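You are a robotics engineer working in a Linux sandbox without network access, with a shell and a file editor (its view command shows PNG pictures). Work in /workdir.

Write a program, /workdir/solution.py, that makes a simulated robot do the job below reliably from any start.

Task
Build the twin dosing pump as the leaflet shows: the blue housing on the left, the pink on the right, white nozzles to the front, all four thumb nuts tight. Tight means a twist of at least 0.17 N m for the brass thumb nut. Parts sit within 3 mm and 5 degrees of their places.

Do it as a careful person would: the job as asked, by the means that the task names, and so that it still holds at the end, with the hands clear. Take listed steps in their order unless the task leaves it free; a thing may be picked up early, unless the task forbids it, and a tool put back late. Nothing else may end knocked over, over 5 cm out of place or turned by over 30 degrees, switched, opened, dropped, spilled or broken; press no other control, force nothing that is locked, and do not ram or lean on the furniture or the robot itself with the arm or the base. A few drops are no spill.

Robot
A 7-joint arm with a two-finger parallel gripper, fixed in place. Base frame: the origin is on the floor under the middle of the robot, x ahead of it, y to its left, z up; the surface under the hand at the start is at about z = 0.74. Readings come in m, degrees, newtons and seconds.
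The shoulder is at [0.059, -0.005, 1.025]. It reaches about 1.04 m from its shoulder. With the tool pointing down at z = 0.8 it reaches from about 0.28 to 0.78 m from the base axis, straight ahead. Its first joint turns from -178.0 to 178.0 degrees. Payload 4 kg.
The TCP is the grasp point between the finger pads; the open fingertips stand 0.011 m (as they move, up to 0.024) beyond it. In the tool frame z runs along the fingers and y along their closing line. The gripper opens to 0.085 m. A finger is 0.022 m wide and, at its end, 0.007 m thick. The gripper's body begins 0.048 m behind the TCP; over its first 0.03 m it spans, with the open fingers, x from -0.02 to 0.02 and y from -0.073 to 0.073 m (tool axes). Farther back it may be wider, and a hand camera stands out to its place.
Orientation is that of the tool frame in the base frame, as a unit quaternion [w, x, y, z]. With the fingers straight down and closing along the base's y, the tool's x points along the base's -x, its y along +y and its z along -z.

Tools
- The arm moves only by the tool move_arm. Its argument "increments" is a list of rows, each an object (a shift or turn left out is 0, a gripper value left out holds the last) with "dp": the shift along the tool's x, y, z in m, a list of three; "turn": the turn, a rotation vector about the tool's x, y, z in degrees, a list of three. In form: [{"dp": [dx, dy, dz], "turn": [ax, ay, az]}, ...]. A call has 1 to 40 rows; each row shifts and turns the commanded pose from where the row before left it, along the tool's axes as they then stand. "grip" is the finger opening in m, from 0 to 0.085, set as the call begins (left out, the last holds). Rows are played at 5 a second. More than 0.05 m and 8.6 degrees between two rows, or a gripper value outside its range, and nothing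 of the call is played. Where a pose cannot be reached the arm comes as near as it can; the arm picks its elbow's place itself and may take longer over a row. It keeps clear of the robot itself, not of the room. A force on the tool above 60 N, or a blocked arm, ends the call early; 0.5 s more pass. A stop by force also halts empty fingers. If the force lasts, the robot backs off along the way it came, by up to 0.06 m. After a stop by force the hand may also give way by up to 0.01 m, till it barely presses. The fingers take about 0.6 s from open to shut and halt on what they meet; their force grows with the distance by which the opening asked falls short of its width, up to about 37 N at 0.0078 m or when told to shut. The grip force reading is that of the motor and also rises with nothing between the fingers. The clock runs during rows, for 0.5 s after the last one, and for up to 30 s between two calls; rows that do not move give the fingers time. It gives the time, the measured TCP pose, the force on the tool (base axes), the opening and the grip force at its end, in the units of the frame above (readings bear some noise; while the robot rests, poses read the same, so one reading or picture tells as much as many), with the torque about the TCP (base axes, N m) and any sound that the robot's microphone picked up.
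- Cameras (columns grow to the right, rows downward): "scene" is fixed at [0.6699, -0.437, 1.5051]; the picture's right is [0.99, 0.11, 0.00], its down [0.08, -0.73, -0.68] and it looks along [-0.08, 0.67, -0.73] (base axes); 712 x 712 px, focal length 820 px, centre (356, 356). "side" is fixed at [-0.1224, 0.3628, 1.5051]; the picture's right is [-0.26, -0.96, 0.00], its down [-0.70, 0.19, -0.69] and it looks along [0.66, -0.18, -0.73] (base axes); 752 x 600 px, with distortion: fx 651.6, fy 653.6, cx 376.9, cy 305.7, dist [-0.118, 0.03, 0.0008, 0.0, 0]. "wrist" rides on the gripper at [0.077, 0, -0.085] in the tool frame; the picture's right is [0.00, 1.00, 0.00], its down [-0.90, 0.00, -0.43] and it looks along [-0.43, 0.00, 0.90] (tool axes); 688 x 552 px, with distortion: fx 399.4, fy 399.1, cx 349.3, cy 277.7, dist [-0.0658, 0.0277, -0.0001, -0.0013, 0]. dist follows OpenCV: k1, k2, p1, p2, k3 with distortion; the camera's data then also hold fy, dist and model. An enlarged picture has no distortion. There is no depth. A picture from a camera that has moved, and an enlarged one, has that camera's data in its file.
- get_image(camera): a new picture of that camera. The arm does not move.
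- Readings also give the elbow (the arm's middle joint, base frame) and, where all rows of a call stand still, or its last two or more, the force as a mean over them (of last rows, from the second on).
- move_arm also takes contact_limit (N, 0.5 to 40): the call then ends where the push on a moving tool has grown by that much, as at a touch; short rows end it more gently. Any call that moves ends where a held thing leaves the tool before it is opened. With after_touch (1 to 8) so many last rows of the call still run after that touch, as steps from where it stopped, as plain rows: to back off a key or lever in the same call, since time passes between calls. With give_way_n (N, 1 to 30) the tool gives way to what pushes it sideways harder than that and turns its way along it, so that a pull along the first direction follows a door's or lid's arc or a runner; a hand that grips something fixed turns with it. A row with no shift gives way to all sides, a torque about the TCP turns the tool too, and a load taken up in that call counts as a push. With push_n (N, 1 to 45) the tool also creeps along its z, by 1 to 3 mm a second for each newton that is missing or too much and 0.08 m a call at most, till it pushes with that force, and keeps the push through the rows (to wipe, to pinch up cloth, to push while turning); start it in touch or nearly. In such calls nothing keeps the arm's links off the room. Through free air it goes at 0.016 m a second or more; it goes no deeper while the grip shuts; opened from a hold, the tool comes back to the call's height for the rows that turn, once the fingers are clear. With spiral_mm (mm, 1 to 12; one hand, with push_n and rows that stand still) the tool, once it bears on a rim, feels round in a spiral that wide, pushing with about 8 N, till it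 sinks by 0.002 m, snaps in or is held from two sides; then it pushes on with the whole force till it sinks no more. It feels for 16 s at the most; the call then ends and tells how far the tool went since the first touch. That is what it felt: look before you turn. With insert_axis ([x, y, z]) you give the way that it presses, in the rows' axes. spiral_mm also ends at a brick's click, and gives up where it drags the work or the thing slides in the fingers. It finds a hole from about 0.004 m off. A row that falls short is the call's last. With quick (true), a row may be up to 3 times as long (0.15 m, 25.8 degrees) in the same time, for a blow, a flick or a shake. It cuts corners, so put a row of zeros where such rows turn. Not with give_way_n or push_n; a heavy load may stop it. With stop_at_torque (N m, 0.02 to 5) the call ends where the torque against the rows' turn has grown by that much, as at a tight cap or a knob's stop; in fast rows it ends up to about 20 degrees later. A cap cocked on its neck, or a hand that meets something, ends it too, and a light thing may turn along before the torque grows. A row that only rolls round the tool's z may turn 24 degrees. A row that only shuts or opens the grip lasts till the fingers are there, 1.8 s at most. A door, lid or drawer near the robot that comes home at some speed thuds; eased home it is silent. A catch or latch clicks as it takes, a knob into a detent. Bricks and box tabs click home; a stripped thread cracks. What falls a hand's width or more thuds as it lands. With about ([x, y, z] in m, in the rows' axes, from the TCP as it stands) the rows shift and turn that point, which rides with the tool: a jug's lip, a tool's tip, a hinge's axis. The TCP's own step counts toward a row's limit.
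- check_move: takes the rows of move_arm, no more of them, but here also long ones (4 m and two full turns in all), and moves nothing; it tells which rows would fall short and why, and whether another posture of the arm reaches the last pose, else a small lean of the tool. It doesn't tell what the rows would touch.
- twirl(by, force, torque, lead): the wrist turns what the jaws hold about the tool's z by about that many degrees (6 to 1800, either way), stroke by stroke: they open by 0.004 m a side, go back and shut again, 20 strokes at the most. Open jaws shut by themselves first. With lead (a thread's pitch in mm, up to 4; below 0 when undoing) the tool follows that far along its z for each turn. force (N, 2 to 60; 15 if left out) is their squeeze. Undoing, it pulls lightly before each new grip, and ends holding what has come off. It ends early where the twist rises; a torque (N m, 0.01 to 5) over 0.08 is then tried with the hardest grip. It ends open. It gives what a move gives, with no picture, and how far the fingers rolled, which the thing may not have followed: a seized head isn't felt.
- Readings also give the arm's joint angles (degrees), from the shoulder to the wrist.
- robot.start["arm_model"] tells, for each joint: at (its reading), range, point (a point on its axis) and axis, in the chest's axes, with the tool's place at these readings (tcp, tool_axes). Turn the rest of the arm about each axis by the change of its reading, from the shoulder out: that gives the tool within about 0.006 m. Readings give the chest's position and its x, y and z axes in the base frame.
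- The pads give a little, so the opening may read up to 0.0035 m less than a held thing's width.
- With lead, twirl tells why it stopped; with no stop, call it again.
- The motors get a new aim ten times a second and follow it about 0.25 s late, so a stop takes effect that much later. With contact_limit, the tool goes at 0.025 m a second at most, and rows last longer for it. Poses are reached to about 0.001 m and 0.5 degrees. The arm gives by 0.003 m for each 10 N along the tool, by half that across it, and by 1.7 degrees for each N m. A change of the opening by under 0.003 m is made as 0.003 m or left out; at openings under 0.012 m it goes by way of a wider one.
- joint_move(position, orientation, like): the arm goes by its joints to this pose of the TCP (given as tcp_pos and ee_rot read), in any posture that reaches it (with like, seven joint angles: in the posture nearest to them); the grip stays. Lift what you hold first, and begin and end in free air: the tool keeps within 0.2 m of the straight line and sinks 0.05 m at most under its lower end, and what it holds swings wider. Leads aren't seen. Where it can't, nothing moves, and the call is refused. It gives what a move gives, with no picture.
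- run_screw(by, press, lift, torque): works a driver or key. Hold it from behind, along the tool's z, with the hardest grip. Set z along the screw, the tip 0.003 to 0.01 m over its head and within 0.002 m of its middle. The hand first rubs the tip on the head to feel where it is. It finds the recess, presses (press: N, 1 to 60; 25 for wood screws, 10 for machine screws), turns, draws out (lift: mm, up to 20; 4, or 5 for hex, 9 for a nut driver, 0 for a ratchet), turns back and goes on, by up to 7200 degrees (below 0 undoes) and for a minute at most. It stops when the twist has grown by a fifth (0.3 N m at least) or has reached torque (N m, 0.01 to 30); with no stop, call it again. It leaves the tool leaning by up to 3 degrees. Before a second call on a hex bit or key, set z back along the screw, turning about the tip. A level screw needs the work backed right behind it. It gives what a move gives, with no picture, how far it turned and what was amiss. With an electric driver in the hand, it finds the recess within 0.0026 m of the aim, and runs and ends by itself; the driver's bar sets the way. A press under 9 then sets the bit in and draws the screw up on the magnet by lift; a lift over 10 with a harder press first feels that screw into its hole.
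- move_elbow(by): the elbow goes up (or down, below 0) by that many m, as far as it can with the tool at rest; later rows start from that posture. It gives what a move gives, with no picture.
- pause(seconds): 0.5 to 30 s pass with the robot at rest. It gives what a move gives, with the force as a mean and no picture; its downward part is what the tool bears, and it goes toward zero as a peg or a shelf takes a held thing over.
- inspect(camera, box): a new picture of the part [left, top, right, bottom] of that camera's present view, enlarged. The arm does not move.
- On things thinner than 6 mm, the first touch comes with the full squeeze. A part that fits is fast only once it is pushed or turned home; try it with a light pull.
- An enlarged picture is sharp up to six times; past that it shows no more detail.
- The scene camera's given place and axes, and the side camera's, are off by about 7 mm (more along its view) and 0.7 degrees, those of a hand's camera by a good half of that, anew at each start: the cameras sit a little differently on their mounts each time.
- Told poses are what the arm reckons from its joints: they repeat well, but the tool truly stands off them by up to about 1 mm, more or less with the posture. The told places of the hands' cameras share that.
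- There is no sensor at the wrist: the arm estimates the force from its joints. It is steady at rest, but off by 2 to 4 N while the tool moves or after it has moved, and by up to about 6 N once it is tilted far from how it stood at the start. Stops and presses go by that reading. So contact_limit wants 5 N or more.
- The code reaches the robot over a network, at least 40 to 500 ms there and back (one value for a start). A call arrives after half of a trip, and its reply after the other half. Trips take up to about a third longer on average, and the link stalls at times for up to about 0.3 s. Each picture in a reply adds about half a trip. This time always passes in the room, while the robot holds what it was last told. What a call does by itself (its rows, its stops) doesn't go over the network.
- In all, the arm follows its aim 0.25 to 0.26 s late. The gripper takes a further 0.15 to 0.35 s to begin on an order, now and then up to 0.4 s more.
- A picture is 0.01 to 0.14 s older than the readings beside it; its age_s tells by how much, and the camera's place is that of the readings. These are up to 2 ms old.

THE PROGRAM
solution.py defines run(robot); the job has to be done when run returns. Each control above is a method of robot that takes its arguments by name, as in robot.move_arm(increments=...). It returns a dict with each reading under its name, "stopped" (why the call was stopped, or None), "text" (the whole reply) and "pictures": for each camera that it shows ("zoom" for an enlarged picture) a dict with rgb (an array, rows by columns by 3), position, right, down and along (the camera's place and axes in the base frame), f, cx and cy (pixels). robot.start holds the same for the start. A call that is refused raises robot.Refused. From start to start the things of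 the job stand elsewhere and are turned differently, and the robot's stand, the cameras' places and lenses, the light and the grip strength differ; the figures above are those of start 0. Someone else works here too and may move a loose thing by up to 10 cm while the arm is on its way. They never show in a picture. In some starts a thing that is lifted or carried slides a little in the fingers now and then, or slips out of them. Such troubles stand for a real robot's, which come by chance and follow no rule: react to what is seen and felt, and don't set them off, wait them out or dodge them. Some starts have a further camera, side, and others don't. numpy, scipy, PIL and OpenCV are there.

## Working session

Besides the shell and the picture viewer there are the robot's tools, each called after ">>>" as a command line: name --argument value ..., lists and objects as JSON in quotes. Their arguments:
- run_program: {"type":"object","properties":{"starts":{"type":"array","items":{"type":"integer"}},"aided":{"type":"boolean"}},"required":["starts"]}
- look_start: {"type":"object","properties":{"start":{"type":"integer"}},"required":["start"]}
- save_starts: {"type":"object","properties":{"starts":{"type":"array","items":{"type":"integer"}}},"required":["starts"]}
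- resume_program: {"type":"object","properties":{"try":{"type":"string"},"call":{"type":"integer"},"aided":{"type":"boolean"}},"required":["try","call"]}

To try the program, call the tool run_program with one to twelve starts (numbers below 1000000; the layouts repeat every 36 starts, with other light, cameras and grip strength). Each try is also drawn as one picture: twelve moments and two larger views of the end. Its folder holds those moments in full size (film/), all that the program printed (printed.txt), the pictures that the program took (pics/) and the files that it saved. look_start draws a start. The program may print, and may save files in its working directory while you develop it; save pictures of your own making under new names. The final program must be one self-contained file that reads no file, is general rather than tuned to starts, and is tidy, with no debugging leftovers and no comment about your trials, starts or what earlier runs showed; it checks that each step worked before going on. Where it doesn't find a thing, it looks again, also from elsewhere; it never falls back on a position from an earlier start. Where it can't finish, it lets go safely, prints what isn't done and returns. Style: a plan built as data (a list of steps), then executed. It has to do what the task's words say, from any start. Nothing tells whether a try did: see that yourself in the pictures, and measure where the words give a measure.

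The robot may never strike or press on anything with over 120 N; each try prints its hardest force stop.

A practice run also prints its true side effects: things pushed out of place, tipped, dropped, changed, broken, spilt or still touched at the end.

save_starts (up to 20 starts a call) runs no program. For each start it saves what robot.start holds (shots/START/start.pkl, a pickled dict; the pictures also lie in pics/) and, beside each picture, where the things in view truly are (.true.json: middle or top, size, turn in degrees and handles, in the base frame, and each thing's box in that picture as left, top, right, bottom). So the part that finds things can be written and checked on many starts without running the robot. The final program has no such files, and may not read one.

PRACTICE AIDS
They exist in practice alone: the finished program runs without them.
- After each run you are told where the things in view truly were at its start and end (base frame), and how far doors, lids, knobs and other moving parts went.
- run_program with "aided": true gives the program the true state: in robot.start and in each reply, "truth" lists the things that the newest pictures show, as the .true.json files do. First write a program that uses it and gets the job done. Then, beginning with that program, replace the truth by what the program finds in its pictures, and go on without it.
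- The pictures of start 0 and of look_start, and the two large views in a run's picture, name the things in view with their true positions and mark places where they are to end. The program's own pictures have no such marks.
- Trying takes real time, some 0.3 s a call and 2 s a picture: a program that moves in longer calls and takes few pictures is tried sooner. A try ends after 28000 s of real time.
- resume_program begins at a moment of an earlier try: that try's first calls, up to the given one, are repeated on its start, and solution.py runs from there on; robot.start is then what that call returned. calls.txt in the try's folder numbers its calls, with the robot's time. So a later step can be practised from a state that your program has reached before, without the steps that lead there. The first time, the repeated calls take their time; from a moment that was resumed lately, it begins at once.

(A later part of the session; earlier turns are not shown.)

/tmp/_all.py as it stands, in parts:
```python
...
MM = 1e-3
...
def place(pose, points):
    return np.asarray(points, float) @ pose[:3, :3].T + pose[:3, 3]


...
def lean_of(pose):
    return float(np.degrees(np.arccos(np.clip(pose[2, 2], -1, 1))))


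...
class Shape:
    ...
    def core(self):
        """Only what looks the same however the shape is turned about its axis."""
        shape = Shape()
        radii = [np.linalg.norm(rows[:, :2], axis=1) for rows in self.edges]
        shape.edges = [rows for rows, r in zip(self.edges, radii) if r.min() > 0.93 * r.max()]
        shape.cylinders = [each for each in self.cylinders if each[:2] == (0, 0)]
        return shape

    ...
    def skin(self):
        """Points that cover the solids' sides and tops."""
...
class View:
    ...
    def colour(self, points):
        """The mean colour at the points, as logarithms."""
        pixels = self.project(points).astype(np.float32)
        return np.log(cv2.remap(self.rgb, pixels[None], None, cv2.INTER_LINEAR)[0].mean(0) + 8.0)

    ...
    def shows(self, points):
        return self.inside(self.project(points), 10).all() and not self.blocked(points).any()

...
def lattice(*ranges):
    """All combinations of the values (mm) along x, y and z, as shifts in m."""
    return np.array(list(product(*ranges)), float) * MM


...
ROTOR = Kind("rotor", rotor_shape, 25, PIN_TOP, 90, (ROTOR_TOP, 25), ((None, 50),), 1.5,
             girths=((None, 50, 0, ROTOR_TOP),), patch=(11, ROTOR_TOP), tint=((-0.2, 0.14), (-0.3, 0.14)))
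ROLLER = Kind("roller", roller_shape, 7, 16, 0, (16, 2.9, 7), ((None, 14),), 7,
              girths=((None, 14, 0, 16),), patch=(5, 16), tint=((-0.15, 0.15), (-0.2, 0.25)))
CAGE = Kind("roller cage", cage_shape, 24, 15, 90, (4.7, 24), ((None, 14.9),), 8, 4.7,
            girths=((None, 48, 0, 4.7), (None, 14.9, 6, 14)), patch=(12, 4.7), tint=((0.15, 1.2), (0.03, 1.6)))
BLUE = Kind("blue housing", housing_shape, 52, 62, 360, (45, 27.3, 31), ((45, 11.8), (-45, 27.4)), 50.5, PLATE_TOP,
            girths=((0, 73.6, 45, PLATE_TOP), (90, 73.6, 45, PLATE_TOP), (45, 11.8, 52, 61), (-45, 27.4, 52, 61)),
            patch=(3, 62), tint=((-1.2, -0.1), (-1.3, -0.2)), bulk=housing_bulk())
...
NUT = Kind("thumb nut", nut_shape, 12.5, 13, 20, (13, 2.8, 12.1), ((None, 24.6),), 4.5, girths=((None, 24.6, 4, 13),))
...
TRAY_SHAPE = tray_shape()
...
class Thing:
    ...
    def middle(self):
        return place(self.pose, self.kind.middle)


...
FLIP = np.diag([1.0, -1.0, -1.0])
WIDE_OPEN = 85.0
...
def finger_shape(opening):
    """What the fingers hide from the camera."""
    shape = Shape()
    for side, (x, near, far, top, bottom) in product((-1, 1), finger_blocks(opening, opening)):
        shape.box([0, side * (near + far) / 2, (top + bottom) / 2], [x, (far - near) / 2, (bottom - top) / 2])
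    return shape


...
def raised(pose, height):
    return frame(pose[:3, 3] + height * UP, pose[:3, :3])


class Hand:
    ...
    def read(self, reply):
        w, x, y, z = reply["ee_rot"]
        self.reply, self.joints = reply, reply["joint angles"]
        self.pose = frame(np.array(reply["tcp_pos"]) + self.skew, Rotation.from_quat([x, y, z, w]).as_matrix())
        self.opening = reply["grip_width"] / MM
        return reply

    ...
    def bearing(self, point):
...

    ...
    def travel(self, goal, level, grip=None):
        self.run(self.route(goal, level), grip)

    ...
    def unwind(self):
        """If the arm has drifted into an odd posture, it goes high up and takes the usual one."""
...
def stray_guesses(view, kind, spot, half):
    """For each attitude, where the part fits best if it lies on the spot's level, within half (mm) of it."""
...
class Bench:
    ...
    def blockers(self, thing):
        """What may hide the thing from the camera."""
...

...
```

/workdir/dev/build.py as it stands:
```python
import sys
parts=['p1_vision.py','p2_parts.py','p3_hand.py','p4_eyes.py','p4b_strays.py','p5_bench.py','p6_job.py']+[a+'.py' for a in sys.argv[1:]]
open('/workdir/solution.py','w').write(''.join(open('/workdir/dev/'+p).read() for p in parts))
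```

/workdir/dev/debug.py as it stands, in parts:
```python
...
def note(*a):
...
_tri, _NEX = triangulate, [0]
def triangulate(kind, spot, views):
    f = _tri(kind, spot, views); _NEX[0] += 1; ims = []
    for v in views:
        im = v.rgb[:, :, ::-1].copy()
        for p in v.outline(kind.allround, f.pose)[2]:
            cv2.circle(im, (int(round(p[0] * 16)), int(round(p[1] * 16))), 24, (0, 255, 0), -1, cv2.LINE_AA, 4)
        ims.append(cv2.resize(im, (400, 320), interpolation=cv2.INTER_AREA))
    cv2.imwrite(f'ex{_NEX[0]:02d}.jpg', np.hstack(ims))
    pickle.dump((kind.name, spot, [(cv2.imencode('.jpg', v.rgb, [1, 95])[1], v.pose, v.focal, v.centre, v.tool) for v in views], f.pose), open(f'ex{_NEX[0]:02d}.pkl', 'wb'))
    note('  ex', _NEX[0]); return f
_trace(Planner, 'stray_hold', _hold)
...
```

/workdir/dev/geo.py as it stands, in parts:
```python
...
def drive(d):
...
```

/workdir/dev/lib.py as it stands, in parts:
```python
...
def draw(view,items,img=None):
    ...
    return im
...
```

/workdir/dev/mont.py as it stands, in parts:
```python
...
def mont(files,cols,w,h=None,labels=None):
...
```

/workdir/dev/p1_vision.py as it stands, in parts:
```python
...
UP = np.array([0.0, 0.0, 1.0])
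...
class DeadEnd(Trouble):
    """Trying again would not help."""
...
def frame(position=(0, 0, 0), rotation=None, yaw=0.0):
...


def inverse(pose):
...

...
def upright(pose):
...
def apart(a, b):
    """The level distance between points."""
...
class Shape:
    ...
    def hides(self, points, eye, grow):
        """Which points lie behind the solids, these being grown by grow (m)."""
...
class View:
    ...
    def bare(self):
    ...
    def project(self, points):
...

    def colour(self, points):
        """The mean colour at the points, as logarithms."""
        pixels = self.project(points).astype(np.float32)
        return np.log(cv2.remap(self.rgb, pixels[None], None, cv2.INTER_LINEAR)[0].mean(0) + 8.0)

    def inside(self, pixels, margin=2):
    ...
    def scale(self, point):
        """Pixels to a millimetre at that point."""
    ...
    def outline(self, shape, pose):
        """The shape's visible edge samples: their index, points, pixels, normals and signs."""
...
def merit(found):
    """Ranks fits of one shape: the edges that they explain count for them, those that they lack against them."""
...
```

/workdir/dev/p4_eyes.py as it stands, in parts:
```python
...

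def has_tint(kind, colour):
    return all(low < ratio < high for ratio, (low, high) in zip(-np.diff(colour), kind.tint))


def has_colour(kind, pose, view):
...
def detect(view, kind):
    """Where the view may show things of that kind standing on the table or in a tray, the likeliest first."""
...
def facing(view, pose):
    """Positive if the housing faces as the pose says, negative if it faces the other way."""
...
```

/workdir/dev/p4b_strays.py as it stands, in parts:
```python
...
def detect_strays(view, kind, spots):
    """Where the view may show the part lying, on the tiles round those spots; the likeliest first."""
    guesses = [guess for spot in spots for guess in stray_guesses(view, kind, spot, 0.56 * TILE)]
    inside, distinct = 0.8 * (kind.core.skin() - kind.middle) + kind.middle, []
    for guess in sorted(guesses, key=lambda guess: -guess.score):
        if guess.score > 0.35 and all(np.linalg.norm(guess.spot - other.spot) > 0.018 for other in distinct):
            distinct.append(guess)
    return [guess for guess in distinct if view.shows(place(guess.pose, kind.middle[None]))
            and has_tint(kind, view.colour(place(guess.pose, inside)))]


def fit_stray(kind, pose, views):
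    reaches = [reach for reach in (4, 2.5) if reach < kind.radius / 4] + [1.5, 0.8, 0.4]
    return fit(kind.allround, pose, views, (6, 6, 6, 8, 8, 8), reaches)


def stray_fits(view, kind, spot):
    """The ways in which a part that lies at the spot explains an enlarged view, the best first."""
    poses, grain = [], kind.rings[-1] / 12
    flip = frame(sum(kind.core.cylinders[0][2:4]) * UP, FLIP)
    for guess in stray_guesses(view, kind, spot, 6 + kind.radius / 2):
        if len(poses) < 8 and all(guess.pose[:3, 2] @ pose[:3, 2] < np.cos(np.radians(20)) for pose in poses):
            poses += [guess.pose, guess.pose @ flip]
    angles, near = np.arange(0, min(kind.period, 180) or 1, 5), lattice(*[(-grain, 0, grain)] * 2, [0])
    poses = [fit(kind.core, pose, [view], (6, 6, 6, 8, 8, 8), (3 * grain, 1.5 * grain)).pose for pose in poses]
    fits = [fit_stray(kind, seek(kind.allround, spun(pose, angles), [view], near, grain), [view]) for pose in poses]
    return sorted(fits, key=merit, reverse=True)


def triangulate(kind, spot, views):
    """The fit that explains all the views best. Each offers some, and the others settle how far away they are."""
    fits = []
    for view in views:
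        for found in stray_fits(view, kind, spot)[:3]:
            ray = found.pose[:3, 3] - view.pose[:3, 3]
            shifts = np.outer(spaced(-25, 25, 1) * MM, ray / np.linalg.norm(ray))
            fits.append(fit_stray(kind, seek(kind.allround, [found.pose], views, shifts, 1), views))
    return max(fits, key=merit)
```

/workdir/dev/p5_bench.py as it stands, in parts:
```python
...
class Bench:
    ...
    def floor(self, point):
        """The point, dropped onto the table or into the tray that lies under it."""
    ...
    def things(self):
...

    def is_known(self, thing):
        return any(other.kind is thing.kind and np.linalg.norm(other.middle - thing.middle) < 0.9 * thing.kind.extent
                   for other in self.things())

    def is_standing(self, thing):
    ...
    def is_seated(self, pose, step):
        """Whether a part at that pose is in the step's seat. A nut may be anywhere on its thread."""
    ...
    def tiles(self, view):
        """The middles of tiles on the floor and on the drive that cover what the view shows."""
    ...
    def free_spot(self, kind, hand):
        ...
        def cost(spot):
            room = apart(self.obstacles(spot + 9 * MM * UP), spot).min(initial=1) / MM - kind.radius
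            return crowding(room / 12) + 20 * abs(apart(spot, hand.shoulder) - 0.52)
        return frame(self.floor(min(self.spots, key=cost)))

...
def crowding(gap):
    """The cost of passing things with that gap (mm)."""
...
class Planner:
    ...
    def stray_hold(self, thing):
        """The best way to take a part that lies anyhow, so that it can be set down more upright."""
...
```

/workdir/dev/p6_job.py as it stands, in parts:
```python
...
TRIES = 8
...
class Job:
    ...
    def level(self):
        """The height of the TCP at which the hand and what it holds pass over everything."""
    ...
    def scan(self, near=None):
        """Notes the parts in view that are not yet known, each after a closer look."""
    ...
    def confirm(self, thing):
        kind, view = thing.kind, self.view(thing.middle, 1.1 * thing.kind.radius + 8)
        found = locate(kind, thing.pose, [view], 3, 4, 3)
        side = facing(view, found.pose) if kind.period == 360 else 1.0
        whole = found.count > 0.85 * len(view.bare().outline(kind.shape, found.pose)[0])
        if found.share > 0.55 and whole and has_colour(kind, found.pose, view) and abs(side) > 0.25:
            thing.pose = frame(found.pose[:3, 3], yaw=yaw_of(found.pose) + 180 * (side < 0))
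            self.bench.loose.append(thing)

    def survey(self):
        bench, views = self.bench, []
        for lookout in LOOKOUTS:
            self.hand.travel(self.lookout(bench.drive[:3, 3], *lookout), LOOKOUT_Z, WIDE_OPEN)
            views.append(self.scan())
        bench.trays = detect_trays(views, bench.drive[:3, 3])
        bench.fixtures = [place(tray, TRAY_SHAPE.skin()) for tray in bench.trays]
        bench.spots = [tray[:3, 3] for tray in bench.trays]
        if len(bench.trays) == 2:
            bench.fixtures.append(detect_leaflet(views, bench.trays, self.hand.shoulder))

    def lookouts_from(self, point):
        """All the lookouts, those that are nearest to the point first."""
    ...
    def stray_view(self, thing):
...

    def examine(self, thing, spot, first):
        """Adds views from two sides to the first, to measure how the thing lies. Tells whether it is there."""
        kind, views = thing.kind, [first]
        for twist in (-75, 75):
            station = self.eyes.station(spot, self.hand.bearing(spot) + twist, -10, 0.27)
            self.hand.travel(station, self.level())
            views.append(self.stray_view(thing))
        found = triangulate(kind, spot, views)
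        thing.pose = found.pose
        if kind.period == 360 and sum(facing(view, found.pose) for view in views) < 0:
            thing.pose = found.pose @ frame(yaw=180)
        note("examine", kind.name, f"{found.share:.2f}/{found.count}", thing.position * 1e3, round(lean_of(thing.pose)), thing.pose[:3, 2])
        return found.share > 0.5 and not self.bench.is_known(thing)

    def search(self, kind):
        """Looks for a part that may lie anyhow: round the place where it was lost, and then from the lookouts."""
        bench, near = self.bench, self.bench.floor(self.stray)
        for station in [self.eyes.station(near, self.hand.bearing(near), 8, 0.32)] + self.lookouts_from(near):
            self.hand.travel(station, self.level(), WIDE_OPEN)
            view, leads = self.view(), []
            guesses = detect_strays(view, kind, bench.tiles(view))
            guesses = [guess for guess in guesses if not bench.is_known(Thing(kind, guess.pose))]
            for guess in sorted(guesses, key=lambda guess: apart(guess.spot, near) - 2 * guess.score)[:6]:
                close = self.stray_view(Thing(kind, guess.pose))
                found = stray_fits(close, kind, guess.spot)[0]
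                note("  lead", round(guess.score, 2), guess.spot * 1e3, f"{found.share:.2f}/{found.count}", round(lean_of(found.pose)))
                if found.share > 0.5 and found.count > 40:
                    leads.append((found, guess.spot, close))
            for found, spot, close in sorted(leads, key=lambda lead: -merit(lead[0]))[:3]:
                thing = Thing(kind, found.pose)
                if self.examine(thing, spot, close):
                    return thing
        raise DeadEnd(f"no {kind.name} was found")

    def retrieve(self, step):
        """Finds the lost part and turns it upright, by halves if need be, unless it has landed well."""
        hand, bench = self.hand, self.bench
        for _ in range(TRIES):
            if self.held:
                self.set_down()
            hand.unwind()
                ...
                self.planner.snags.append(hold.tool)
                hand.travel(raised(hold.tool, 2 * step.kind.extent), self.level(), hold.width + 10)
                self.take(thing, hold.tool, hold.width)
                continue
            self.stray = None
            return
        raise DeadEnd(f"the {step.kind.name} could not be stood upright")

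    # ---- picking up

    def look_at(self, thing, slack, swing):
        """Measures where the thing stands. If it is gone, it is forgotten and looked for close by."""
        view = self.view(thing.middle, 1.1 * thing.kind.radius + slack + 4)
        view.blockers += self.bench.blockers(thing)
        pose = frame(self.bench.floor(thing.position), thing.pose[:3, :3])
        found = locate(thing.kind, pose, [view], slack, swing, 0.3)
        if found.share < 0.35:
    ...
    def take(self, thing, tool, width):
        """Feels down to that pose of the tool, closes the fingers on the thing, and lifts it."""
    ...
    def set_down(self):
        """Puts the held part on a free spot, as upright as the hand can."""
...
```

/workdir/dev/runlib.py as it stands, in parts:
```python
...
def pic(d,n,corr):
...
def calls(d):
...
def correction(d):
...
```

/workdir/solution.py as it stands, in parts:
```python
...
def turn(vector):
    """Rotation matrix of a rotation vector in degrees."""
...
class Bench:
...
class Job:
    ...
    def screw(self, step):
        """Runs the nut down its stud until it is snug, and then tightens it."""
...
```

```bash
cd /workdir/dev; cat lib.py runlib.py t_stray.py | head -120; grep -n "" ../runs/025_start5/calls.txt | awk -F' ' '$0 ~ /get_image/' | grep -i "32[789][0-9]\.\|33[0-2][0-9]\." | head; head -3 ../runs/025_start5/calls.txt
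```

```text
"""dev: load the parts as one namespace"""
import sys,pickle,json,time
sys.path.insert(0,'/workdir/dev')
import os
from itertools import combinations
_src=''.join(open('/workdir/dev/'+f).read() for f in ('p1_vision.py','p2_parts.py','p3_hand.py','p4_eyes.py','p4b_strays.py','p5_bench.py','p6_job.py') if os.path.exists('/workdir/dev/'+f))
open('/tmp/_all.py','w').write(_src)
exec(compile(_src,'/tmp/_all.py','exec'))
from mont import mont
np.set_printoptions(precision=2,suppress=True,linewidth=170)
def draw(view,items,img=None):
    im=view.rgb[:,:,::-1].copy() if img is None else img
    for it in items:
        shape,pose=it[:2]; col=it[2] if len(it)>2 else (0,255,0)
        _,_,px,_,_=view.outline(shape,pose)
        for p in px: cv2.circle(im,(int(round(p[0]*16)),int(round(p[1]*16))),14,col,-1,cv2.LINE_AA,4)
    return im
def boxes(view,shape,pose,im,col=(0,255,255)):
    for bp,half in shape.boxes:
        c=np.array(list(product((-1,1),repeat=3)))*half
        P=place(pose@bp,c)
        for i,j in combinations(range(8),2):
            if bin(i^j).count('1')==1:
                L=P[i]+np.linspace(0,1,8)[:,None]*(P[j]-P[i])
                if (((L-view.pose[:3,3])@view.pose[:3,2])<0.02).any(): continue
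                cv2.polylines(im,[np.clip(view.project(L)*16,-1e6,1e6).astype(np.int32)],False,col,1,cv2.LINE_AA,4)
    return im
def truth_pose(t):
    P=frame([t['centre'][0],t['centre'][1],t['foot_top_z'][0]],yaw=t['yaw'])
    if 'housing' in t['name']: P=P@frame([0,.0045,0])
    return P
from lib import *
import re,glob
def pic(d,n,corr):
    k=[c[0] for c in calls(d) if c[2] in('inspect','get_image')].index(n)
    f=sorted(glob.glob(f'{d}/pics/*.json'),key=lambda f:int(os.path.basename(f).split('_')[0])); f=[x for x in f if '/000_' not in x][k]
    p=json.load(open(f)); p['rgb']=cv2.imread(f[:-4]+'png')[:,:,::-1]
    v=View(p,corr); v.tool=v.told@inverse(MOUNT); return v
def calls(d):
    return [(int(l.split()[0]),float(l.split()[1]),l.split()[3]) for l in open(d+'/calls.txt') if l[0].isdigit()]
def nums(s): return np.array(s.split(),float)
def correction(d):
    l=[l for l in open(d+'/log.txt') if re.match(r'\[[\d.]+\] calibrate \[',l)][-1]
    return nudged(np.eye(4),nums(re.search(r'calibrate \[(.*?)\]',l).group(1)))
def fitline(l):
    m=re.match(r'\[([\d.]+)\]\s+fit(\d+) (\w+) (.*?) \[(.*?)\] ([\d.]+)/(\d+) \[(.*?)\] (\S+)',l)
    if m: return dict(t=float(m[1]),n=int(m[2]),who=m[3],name=m[4],d=nums(m[5]),share=float(m[6]),pose=frame(nums(m[8])*MM,yaw=float(m[9])))
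from runlib import *
def test(d, call, kind, zoom=None):
    d='/workdir/runs/'+d; corr=correction(d); v=pic(d,call,corr)
    v.blockers.append((finger_shape(85), v.tool, 1.2*MM))
    eye, along = v.pose[:3,3], v.pose[:3,2]
    mid = eye + along*(0.742-eye[2])/along[2]
    spots=[mid+s for s in lattice(range(-400,401,100), range(-400,401,100), [0])]
    spots=[s for s in spots if v.shows(s[None]) and np.linalg.norm(s-eye)<0.5]
    t=time.time(); G=detect_strays(v,kind,spots)
    print(kind.name,len(spots),'%.1fs'%(time.time()-t),[(round(g[0],2),round(lean_of(g[1]))) for g in G[:8]])
    im=draw(v,[(kind.allround.core(),g[1],(0,255,0) if i==0 else (0,0,255)) for i,g in enumerate(G[:5])])
    out=[im]
    if zoom:
        z=pic(d,zoom,corr); t=time.time()
        m=place(G[0][1],kind.middle); spot=eye+(m-eye)*(0.742-eye[2])/(m[2]-eye[2])
        F=stray_fits(z,kind,spot); print('  %.1fs'%(time.time()-t),[(round(f.share,2),f.count,round(lean_of(f.pose)),(f.pose[:3,3]*1e3).round(1)) for f in F])
        out.append(draw(z,[(kind.allround,F[0].pose)]))
    return out
if __name__=='__main__':
    ims=test('022_start7',443,BLUE)+test('022_start7',610,NUT,611)+test('022_start11',579,NUT,580)+test('022_start7',443,ROLLER)
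    cv2.imwrite('m2.png',mont(ims,3,640))
1529:1529 3285.5 s get_image
1531:1531 3295.5 s get_image
1533:1533 3304.1 s get_image
1535:1535 3313.4 s get_image
1537:1537 3320.6 s get_image
1539:1539 3328.2 s get_image
1 0.2 s get_image
2 6.6 s move_arm
3 6.8 s get_image
```

```bash
cd /workdir/dev; cat > t_s2.py <<'E'
from runlib import *
def guesses(d, call, kind, z=0.744):
    d='/workdir/runs/'+d; corr=correction(d); v=pic(d,call,corr)
    v.blockers.append((finger_shape(85), v.tool, 1.2*MM))
    eye, along = v.pose[:3,3], v.pose[:3,2]
    mid = eye + along*(z-eye[2])/along[2]
    spots=[mid+s for s in lattice(range(-400,401,100), range(-400,401,100), [0])]
    spots=[s for s in spots if v.shows(s[None]) and np.linalg.norm(s-eye)<0.5]
    G=sorted([g for s in spots for g in stray_guesses(v,kind,s,56)],key=lambda g:-g.score); D=[]
    for g in G:
        if all(np.linalg.norm(g.spot-o.spot)>0.018 for o in D): D.append(g)
    inside=0.8*(kind.core.skin()-kind.middle)+kind.middle
    for g in D[:4]: print(round(g.score,2),(g.spot*1e3).round(),round(lean_of(g.pose)),-np.diff(v.colour(place(g.pose,inside))),v.shows(place(g.pose,kind.middle[None])))
    return draw(v,[(kind.core,g.pose,(0,255,0) if i==0 else (0,0,255)) for i,g in enumerate(D[:3])])
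if __name__=='__main__':
    ims=[guesses('025_start5',1529,BLUE)]
    for d,t in (('025_start1',829.4),('025_start9',1140),('025_start14',1214)):
        c=[c[0] for c in calls('/workdir/runs/'+d) if c[2]=='get_image' and c[1]>t][0]; print(d,c)
        ims.append(guesses(d,c,BLUE))
    cv2.imwrite('m2.png',mont(ims,2,560))
E
python3 t_s2.py
```

```text
0.66 [ 415. -367.  744.] 35 [-0.04 -0.05] True
0.64 [ 516. -125.  744.] 120 [0.32 0.38] True
0.62 [ 520. -145.  744.] 60 [0.34 0.41] True
0.58 [ 257. -496.  744.] 74 [0.11 0.14] True
025_start1 525
0.7 [588. 324. 744.] 158 [-0.08 -0.13] True
0.66 [479. 278. 744.] 23 [0.05 0.13] True
0.65 [499. 268. 744.] 153 [0.06 0.15] True
0.6 [565. 329. 744.] 69 [-0.05 -0.08] True
025_start9 635
0.79 [ 443. -247.  744.] 0 [0.38 0.31] True
0.7 [ 453. -232.  744.] 27 [0.29 0.22] True
0.7 [ 438. -273.  744.] 113 [0.17 0.12] True
0.7 [507. -67. 744.] 23 [-0.11 -0.12] True
025_start14 642
0.66 [ 400. -431.  744.] 26 [0.08 0.1 ] True
0.63 [ 299. -500.  744.] 32 [-0.02 -0.1 ] True
0.6 [ 241. -285.  744.] 74 [0.12 0.06] True
0.6 [ 426. -428.  744.] 108 [0.09 0.12] True
```

View /workdir/dev/m2.png

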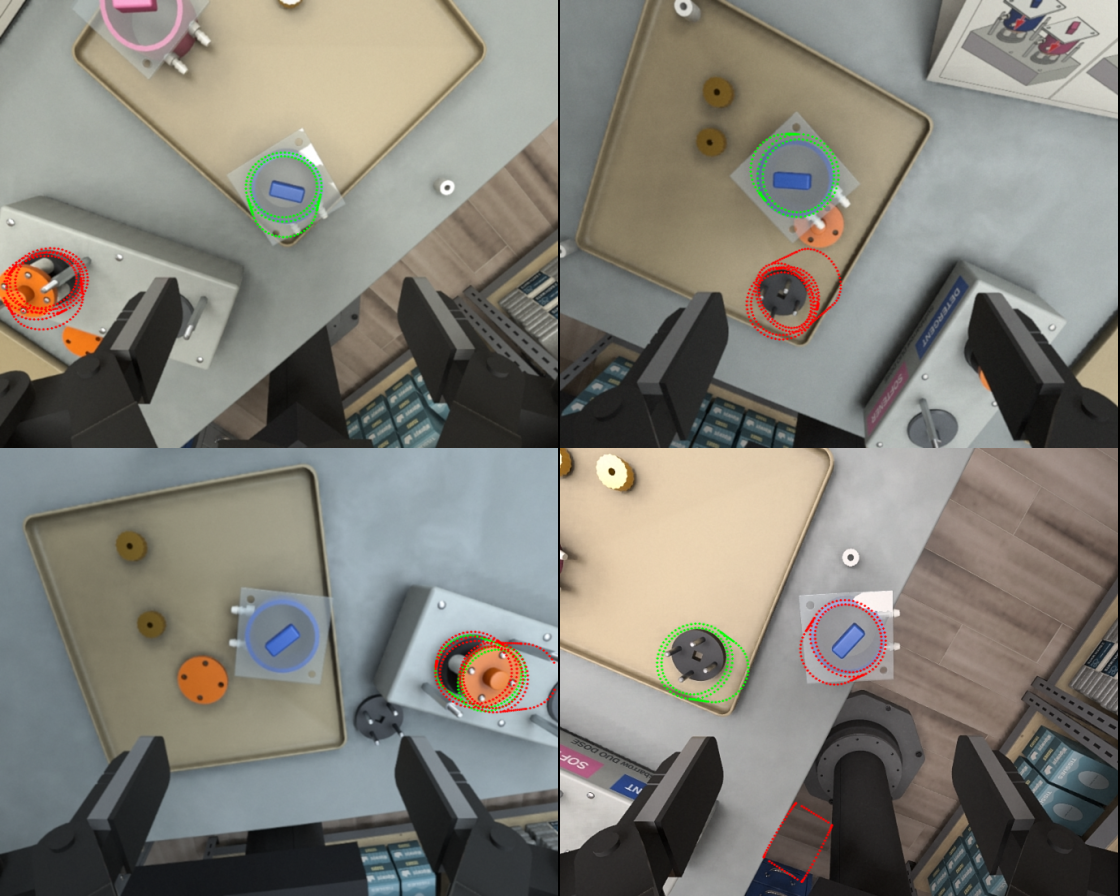

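```bash
cd /workdir/dev; mkdir -p bak25; cp p*.py bak25/; grep -h "fit[0-9]* confirm" ../runs/02[25]_start*/log.txt -A1 | grep -B1 "confirm .* True" | grep "fit[0-9]" | python3 -c "
import sys,re,collections,numpy as np
D=collections.defaultdict(list)
for l in sys.stdin:
    m=re.search(r'confirm (.*?) \[(.*?)\] ([\d.]+)/(\d+) \[(.*?)\]',l)
    if m: D[m[1]].append((float(m[5].split()[2]),float(m[3])))
for k,v in D.items():
    v=np.array(v); print(k,len(v),np.percentile(v[:,0],[0,2,50,98,100]).round(1),np.percentile(v[:,1],[0,2,50]).round(2))
"; grep -h "survey" ../runs/025*/log.txt | cut -c1-160
```

```text
roller cage 34 [743.3 743.4 744.2 751.5 753.1] [0.84 0.9  0.97]
roller 130 [740.4 740.9 744.3 746.5 747.2] [0.74 0.78 0.94]
thumb nut 68 [742.  743.9 747.3 749.2 749.2] [0.71 0.75 1.  ]
rotor 34 [740.  740.1 743.6 744.4 744.5] [0.78 0.8  0.88]
[111.7] survey trays 2 leaflet 1632 {'blue housing': 1, 'pink housing': 1, 'roller cage': 2, 'rotor': 2, 'roller': 8, 'thumb nut': 4} cpu 14.2
[105.3] survey trays 2 leaflet 1632 {'blue housing': 1, 'pink housing': 1, 'roller cage': 2, 'rotor': 2, 'roller': 8, 'thumb nut': 4} cpu 14.4
[119.8] survey trays 2 leaflet 1632 {'blue housing': 1, 'pink housing': 1, 'roller cage': 2, 'rotor': 2, 'roller': 8, 'thumb nut': 4} cpu 13.8
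[118.3] survey trays 2 leaflet 1632 {'blue housing': 1, 'pink housing': 1, 'roller cage': 2, 'rotor': 2, 'roller': 8, 'thumb nut': 4} cpu 14.4
```

```bash
cd /workdir/dev; python3 - <<'E'
import re
def sub(f,a,b,n=1):
    s=open(f).read(); assert s.count(a)>=1,(f,a); assert n!=1 or s.count(a)==1,(f,a,s.count(a)); open(f,'w').write(s.replace(a,b))
# per-point colours
sub('p1_vision.py','''    def colour(self, points):
        """The mean colour at the points, as logarithms."""
        pixels = self.project(points).astype(np.float32)
        return np.log(cv2.remap(self.rgb, pixels[None], None, cv2.INTER_LINEAR)[0].mean(0) + 8.0)
''','''    def colours(self, points):
        """The colours at the points, as logarithms."""
        pixels = self.project(points).astype(np.float32)
        return np.log(cv2.remap(self.rgb, pixels[None], None, cv2.INTER_LINEAR)[0] + 8.0)

    def colour(self, points):
        return np.log(np.exp(self.colours(points)).mean(0))
''')
sub('p4_eyes.py','''def has_tint(kind, colour):
    return all(low < ratio < high for ratio, (low, high) in zip(-np.diff(colour), kind.tint))
''','''def has_tint(kind, colours):
    ratios, limits = -np.diff(colours), np.reshape(kind.tint, (-1, 2))
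    return not kind.tint or ((limits[:, 0] < ratios) & (ratios < limits[:, 1])).all(-1)
''')
sub('p4b_strays.py','''    inside, distinct = 0.8 * (kind.core.skin() - kind.middle) + kind.middle, []
''','''    inside, distinct = 0.9 * (kind.core.skin() - kind.middle) + kind.middle, []
''')
sub('p4b_strays.py','''and has_tint(kind, view.colour(place(guess.pose, inside)))]''','''and np.mean(has_tint(kind, view.colours(place(guess.pose, inside)))) > 0.2]''')
sub('p4b_strays.py','''def fit_stray(kind, pose, views):''','''def flipped(kind, pose):
    """The pose that has the part's main body in the same place, but the other way up."""
    return pose @ frame(sum(kind.core.cylinders[0][2:4]) * UP, FLIP)


def fit_stray(kind, pose, views):''')
sub('p4b_strays.py','''    flip = frame(sum(kind.core.cylinders[0][2:4]) * UP, FLIP)
''','')
sub('p4b_strays.py','guess.pose @ flip]','flipped(kind, guess.pose)]')
sub('p4b_strays.py','''    """The fit that explains all the views best. Each offers some, and the others settle how far away they are."""''',
'''    """Fits to all the views, the best first. Each view offers some, and the others settle how far away they are."""''')
sub('p4b_strays.py','''    return max(fits, key=merit)''','''    fits.append(fit_stray(kind, flipped(kind, max(fits, key=merit).pose), views))
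    return sorted(fits, key=merit, reverse=True)''')
sub('p5_bench.py','''    def is_known(self, thing):
        return any(other.kind is thing.kind and np.linalg.norm(other.middle - thing.middle) < 0.9 * thing.kind.extent
                   for other in self.things())
''','''    def is_known(self, thing, view):
        """Whether a known part of its kind shows at the same place in the view."""
        size = 0.7 * thing.kind.extent / MM * view.scale(thing.middle)
        return any(np.linalg.norm(view.project(other.middle) - view.project(thing.middle)) < size
                   for other in self.things() if other.kind is thing.kind)

    def contact(self, points, margin):
        """The share of the points that lie in the floor or in a known thing, these being grown by margin (m)."""
        inside = points[:, 2] < self.floor(points.mean(0))[2] + margin
        solids = [(thing.kind.bulk, thing.pose) for thing in self.things()]
        for shape, pose in solids + [(TRAY_SHAPE, tray) for tray in self.trays]:
            local = place(inverse(pose), points)
            inside |= shape.hides(local, local + 1e-6, margin)
        return inside.mean()

    def bears(self, thing):
        """Whether the thing could lie like that: it rests on something, and is not sunk into anything."""
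        return (self.contact(place(thing.pose, thing.kind.bulk.skin()), 3 * MM) > 0
                and self.contact(place(thing.pose, thing.kind.shape.skin()), -3 * MM) < 0.1)
''')
sub('p5_bench.py','''            return crowding(room / 12) + 20 * abs(apart(spot, hand.shoulder) - 0.52)
''','''            outside = self.floor(spot)[2] == self.table
            return crowding(room / 12) + 20 * abs(apart(spot, hand.shoulder) - 0.52) + outside * kind.radius / 4
''')
sub('p6_job.py','''        bench.spots = [tray[:3, 3] for tray in bench.trays]
''','''        bench.spots = [spot for tray in bench.trays for spot in place(tray, lattice(*[range(-70, 71, 35)] * 2, [0]))]
''')
sub('p6_job.py','''        if found.share > 0.55 and whole and has_colour(kind, found.pose, view) and abs(side) > 0.25:
''','''        low = kind.radius < 20 or found.pose[2, 3] < self.bench.floor(thing.position)[2] + 7.5 * MM
        if found.share > 0.55 and whole and low and has_colour(kind, found.pose, view) and abs(side) > 0.25:
''')
s=open('p6_job.py').read()
a=s.index('    def examine(self, thing, spot, first):'); b=s.index('    # ---- picking up')
s=s[:a]+'''    def examine(self, thing, spot, first):
        """Adds views from two sides to the first, to measure how the thing lies. Tells whether it is there."""
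        kind, views = thing.kind, [first]
        for twist in (-75, 75):
            station = self.eyes.station(spot, self.hand.bearing(spot) + twist, -10, 0.27)
            self.hand.travel(station, self.level())
            views.append(self.stray_view(thing))
        for found in triangulate(kind, spot, views):
            thing.pose = found.pose
            whole = sum(len(view.bare().outline(kind.allround, found.pose)[0]) for view in views)
            note("examine", kind.name, f"{found.share:.2f}/{found.count}/{whole}", thing.position * 1e3, round(lean_of(thing.pose)), self.bench.bears(thing))
            if found.share > 0.48 and found.count > 0.4 * whole and self.bench.bears(thing):
                if kind.period == 360 and sum(facing(view, found.pose) for view in views) < 0:
                    thing.pose = found.pose @ frame(yaw=180)
                return not self.bench.is_known(thing, first)
        return False

    def leads(self, kind, view, near):
        """The likeliest places in the view for a part that lies anyhow, each with a fit to an enlarged view."""
        bench, leads = self.bench, []
        guesses = [guess for guess in detect_strays(view, kind, bench.tiles(view))
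                   if not bench.is_known(Thing(kind, guess.pose), view)]
        for guess in sorted(guesses, key=lambda guess: apart(guess.spot, near) - 2 * guess.score)[:6]:
            close = self.stray_view(Thing(kind, guess.pose))
            for found in stray_fits(close, kind, guess.spot)[:3]:
                thing, whole = Thing(kind, found.pose), len(close.bare().outline(kind.allround, found.pose)[0])
                note("  lead", round(guess.score, 2), guess.spot * 1e3, f"{found.share:.2f}/{found.count}/{whole}", round(lean_of(found.pose)))
                if found.share > 0.5 and found.count > 0.5 * whole and not bench.is_known(thing, view):
                    leads.append((merit(found), thing, guess.spot, close))
                    break
        return [lead[1:] for lead in sorted(leads, key=lambda lead: -lead[0])[:3]]

    def search(self, kind):
        """Looks for a lost part: round the place where it was lost, and then from the lookouts."""
        bench, near = self.bench, self.bench.floor(self.stray)
        known = list(bench.loose)
        for station in [self.eyes.station(near, self.hand.bearing(near), 8, 0.32)] + self.lookouts_from(near):
            self.hand.travel(station, self.level(), WIDE_OPEN)
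            view = self.scan()
            for thing in bench.loose:
                if thing.kind is kind and thing not in known:
                    return thing
            for thing, spot, close in self.leads(kind, view, near):
                if self.examine(thing, spot, close):
                    return thing
        raise DeadEnd(f"no {kind.name} was found")

    def retrieve(self, step):
        """Finds the lost part and turns it upright, by halves if need be, unless it has landed well."""
        hand, bench = self.hand, self.bench
        for _ in range(TRIES):
            if self.held:
                self.set_down()
            hand.unwind()
            thing = self.search(step.kind)
            if step.kind is ROLLER and thing.pose[:3, 2] @ thing.position < 0:
                # Either end may be its top; the one that points up or away from the robot is the easier.
                thing.pose = flipped(ROLLER, thing.pose)
            self.stray = None
            if thing in bench.loose:
                return
            if bench.is_seated(thing.pose, step):
                bench.built[step] = inverse(bench.drive) @ upright(thing.pose)
                return
            if bench.is_standing(thing):
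                return bench.loose.append(Thing(step.kind, upright(thing.pose)))
            self.stray = thing.middle
            hold = self.planner.stray_hold(thing)
            self.planner.snags.append(hold.tool)
            hand.travel(raised(hold.tool, 2 * step.kind.extent), self.level(), hold.width + 10)
            self.take(thing, hold.tool, hold.width)
        raise DeadEnd(f"the {step.kind.name} could not be stood upright")

'''+s[b:]
open('p6_job.py','w').write(s)
sub('debug.py','''    f = _tri(kind, spot, views); _NEX''','''    F = _tri(kind, spot, views); f = F[0]; _NEX''')
sub('debug.py',"note('  ex', _NEX[0]); return f","note('  ex', _NEX[0]); return F")
E
cat > t_s3.py <<'E'
from runlib import *
def test(d, call, kind, z=0.744):
    d='/workdir/runs/'+d; corr=correction(d); v=pic(d,call,corr)
    v.blockers.append((finger_shape(85), v.tool, 1.2*MM))
    eye, along = v.pose[:3,3], v.pose[:3,2]
    mid = eye + along*(z-eye[2])/along[2]
    spots=[mid+s for s in lattice(range(-400,401,100), range(-400,401,100), [0])]
    spots=[s for s in spots if v.shows(s[None]) and np.linalg.norm(s-eye)<0.5]
    inside=0.9*(kind.core.skin()-kind.middle)+kind.middle
    print(d[-11:],kind.name,[(round(g.score,2),*(g.spot[:2]*1e3).round().tolist(),round(lean_of(g.pose)),round(float(np.mean(has_tint(kind,v.colours(place(g.pose,inside))))),2)) for g in detect_strays(v,kind,spots)[:4]], [(p[:2,3]*1e3).round() for p in detect(v,kind)])
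def after(d,t): return [c[0] for c in calls('/workdir/runs/'+d) if c[2]=='get_image' and c[1]>t][0]
if __name__=='__main__':
  for d,t,k in (('025_start5',3280,BLUE),('025_start1',829.4,BLUE),('025_start9',1140,BLUE),('025_start14',1214,BLUE),('025_start5',3208,BLUE),('025_start9',1063,BLUE),('025_start14',1134,BLUE),('025_start9',157,ROTOR),('025_start14',143,ROTOR),('025_start5',156,ROTOR),('025_start9',656,CAGE),('025_start1',1188,NUT),('025_start1',437,ROLLER)):
    test(d,after(d,t),k)
E
python3 t_s3.py
```

```text
/025_start5 blue housing [] [array([ 416., -371.])]
/025_start1 blue housing [(0.7, 588.0, 324.0, 158, 0.21)] [array([587., 317.])]
/025_start9 blue housing [(0.7, 507.0, -67.0, 23, 0.55), (0.6, 490.0, -73.0, 134, 0.29), (0.56, 505.0, -49.0, 136, 0.24), (0.53, 508.0, -89.0, 85, 0.23)] [array([507., -68.])]
025_start14 blue housing [(0.47, 244.0, -254.0, 14, 0.29), (0.47, 239.0, -221.0, 144, 0.63), (0.42, 261.0, -207.0, 104, 0.39)] [array([ 297., -504.])]
/025_start5 blue housing [(0.69, 526.0, -50.0, 80, 0.56), (0.62, 553.0, -53.0, 102, 0.96), (0.49, 544.0, -31.0, 123, 0.66), (0.43, 518.0, -30.0, 59, 0.39)] []
/025_start9 blue housing [(0.72, 587.0, -229.0, 82, 0.89), (0.58, 593.0, -205.0, 0, 0.49), (0.47, 572.0, -218.0, 57, 0.68), (0.42, 602.0, -187.0, 145, 0.25)] []
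025_start14 blue housing [(0.68, 412.0, 5.0, 76, 0.92), (0.59, 434.0, 5.0, 115, 0.67), (0.44, 421.0, 21.0, 86, 0.77), (0.43, 422.0, -11.0, 68, 0.5)] []
/025_start9 rotor [(0.88, 474.0, -149.0, 90, 1.0), (0.87, 396.0, -252.0, 99, 1.0), (0.84, 484.0, -187.0, 80, 1.0), (0.83, 192.0, -159.0, 52, 0.38)] [array([ 398., -155.])]
025_start14 rotor [(0.96, 510.0, -151.0, 83, 1.0), (0.94, 429.0, -144.0, 83, 1.0), (0.93, 406.0, -368.0, 65, 0.28), (0.93, 441.0, -368.0, 65, 0.28)] [array([ 416., -421.])]
/025_start5 rotor [(0.97, 409.0, -160.0, 90, 1.0), (0.96, 496.0, -96.0, 80, 1.0), (0.96, 410.0, -132.0, 100, 1.0), (0.94, 467.0, -132.0, 90, 1.0)] [array([605., -78.])]
/025_start9 roller cage [(0.94, 472.0, 15.0, 180, 0.99), (0.61, 589.0, 42.0, 25, 0.37), (0.51, 478.0, -2.0, 82, 0.92), (0.51, 516.0, 36.0, 92, 0.26)] [array([470.,  18.])]
/025_start1 thumb nut [(0.69, 616.0, 411.0, 12, 1.0), (0.49, 584.0, 346.0, 23, 1.0), (0.47, 323.0, 251.0, 52, 1.0), (0.47, 661.0, 458.0, 152, 1.0)] [array([616., 411.]), array([404., 501.]), array([567., 282.]), array([550., 299.]), array([666., 460.]), array([532., 282.]), array([550., 264.])]
/025_start1 roller [(0.76, 497.0, 319.0, 113, 1.0), (0.64, 495.0, 52.0, 144, 1.0), (0.6, 316.0, 143.0, 85, 1.0), (0.55, 279.0, 31.0, 90, 1.0)] []
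```

```bash
cd /workdir/dev; sed -i 's/inside)))) > 0.2\]/inside)))) > 0.15]/' p4b_strays.py; python3 build.py debug; python3 -c "import ast;ast.parse(open('/workdir/solution.py').read())"
cat > t_b.py <<'E'
from lib import *
b=Bench(); b.drive=frame([.5,0,.74],yaw=20); b.trays=[frame([.4,.3,.74])]
for k,p in ((ROTOR,b.drive@frame([.056,0,.057],FLIP)),(ROTOR,b.drive@frame([.056,0,.057])),(CAGE,frame([.3,-.2,.7503])),(CAGE,frame([.3,-.2,.755],FLIP)),(NUT,frame([.4,.3,.757],FLIP)),(ROLLER,frame([.4,.3,.751],turn([90,0,0]))),(BLUE,frame([.4,.3,.775],turn([83,0,0]))),(ROLLER,b.drive@frame([0,0,.054]))):
    t=time.time(); print(k.name,b.bears(Thing(k,p)),round(time.time()-t,3))
E
python3 t_b.py
```

```text
rotor False 0.003
rotor True 0.003
roller cage False 0.001
roller cage True 0.002
thumb nut True 0.001
roller True 0.001
blue housing True 0.007
roller True 0.001
```

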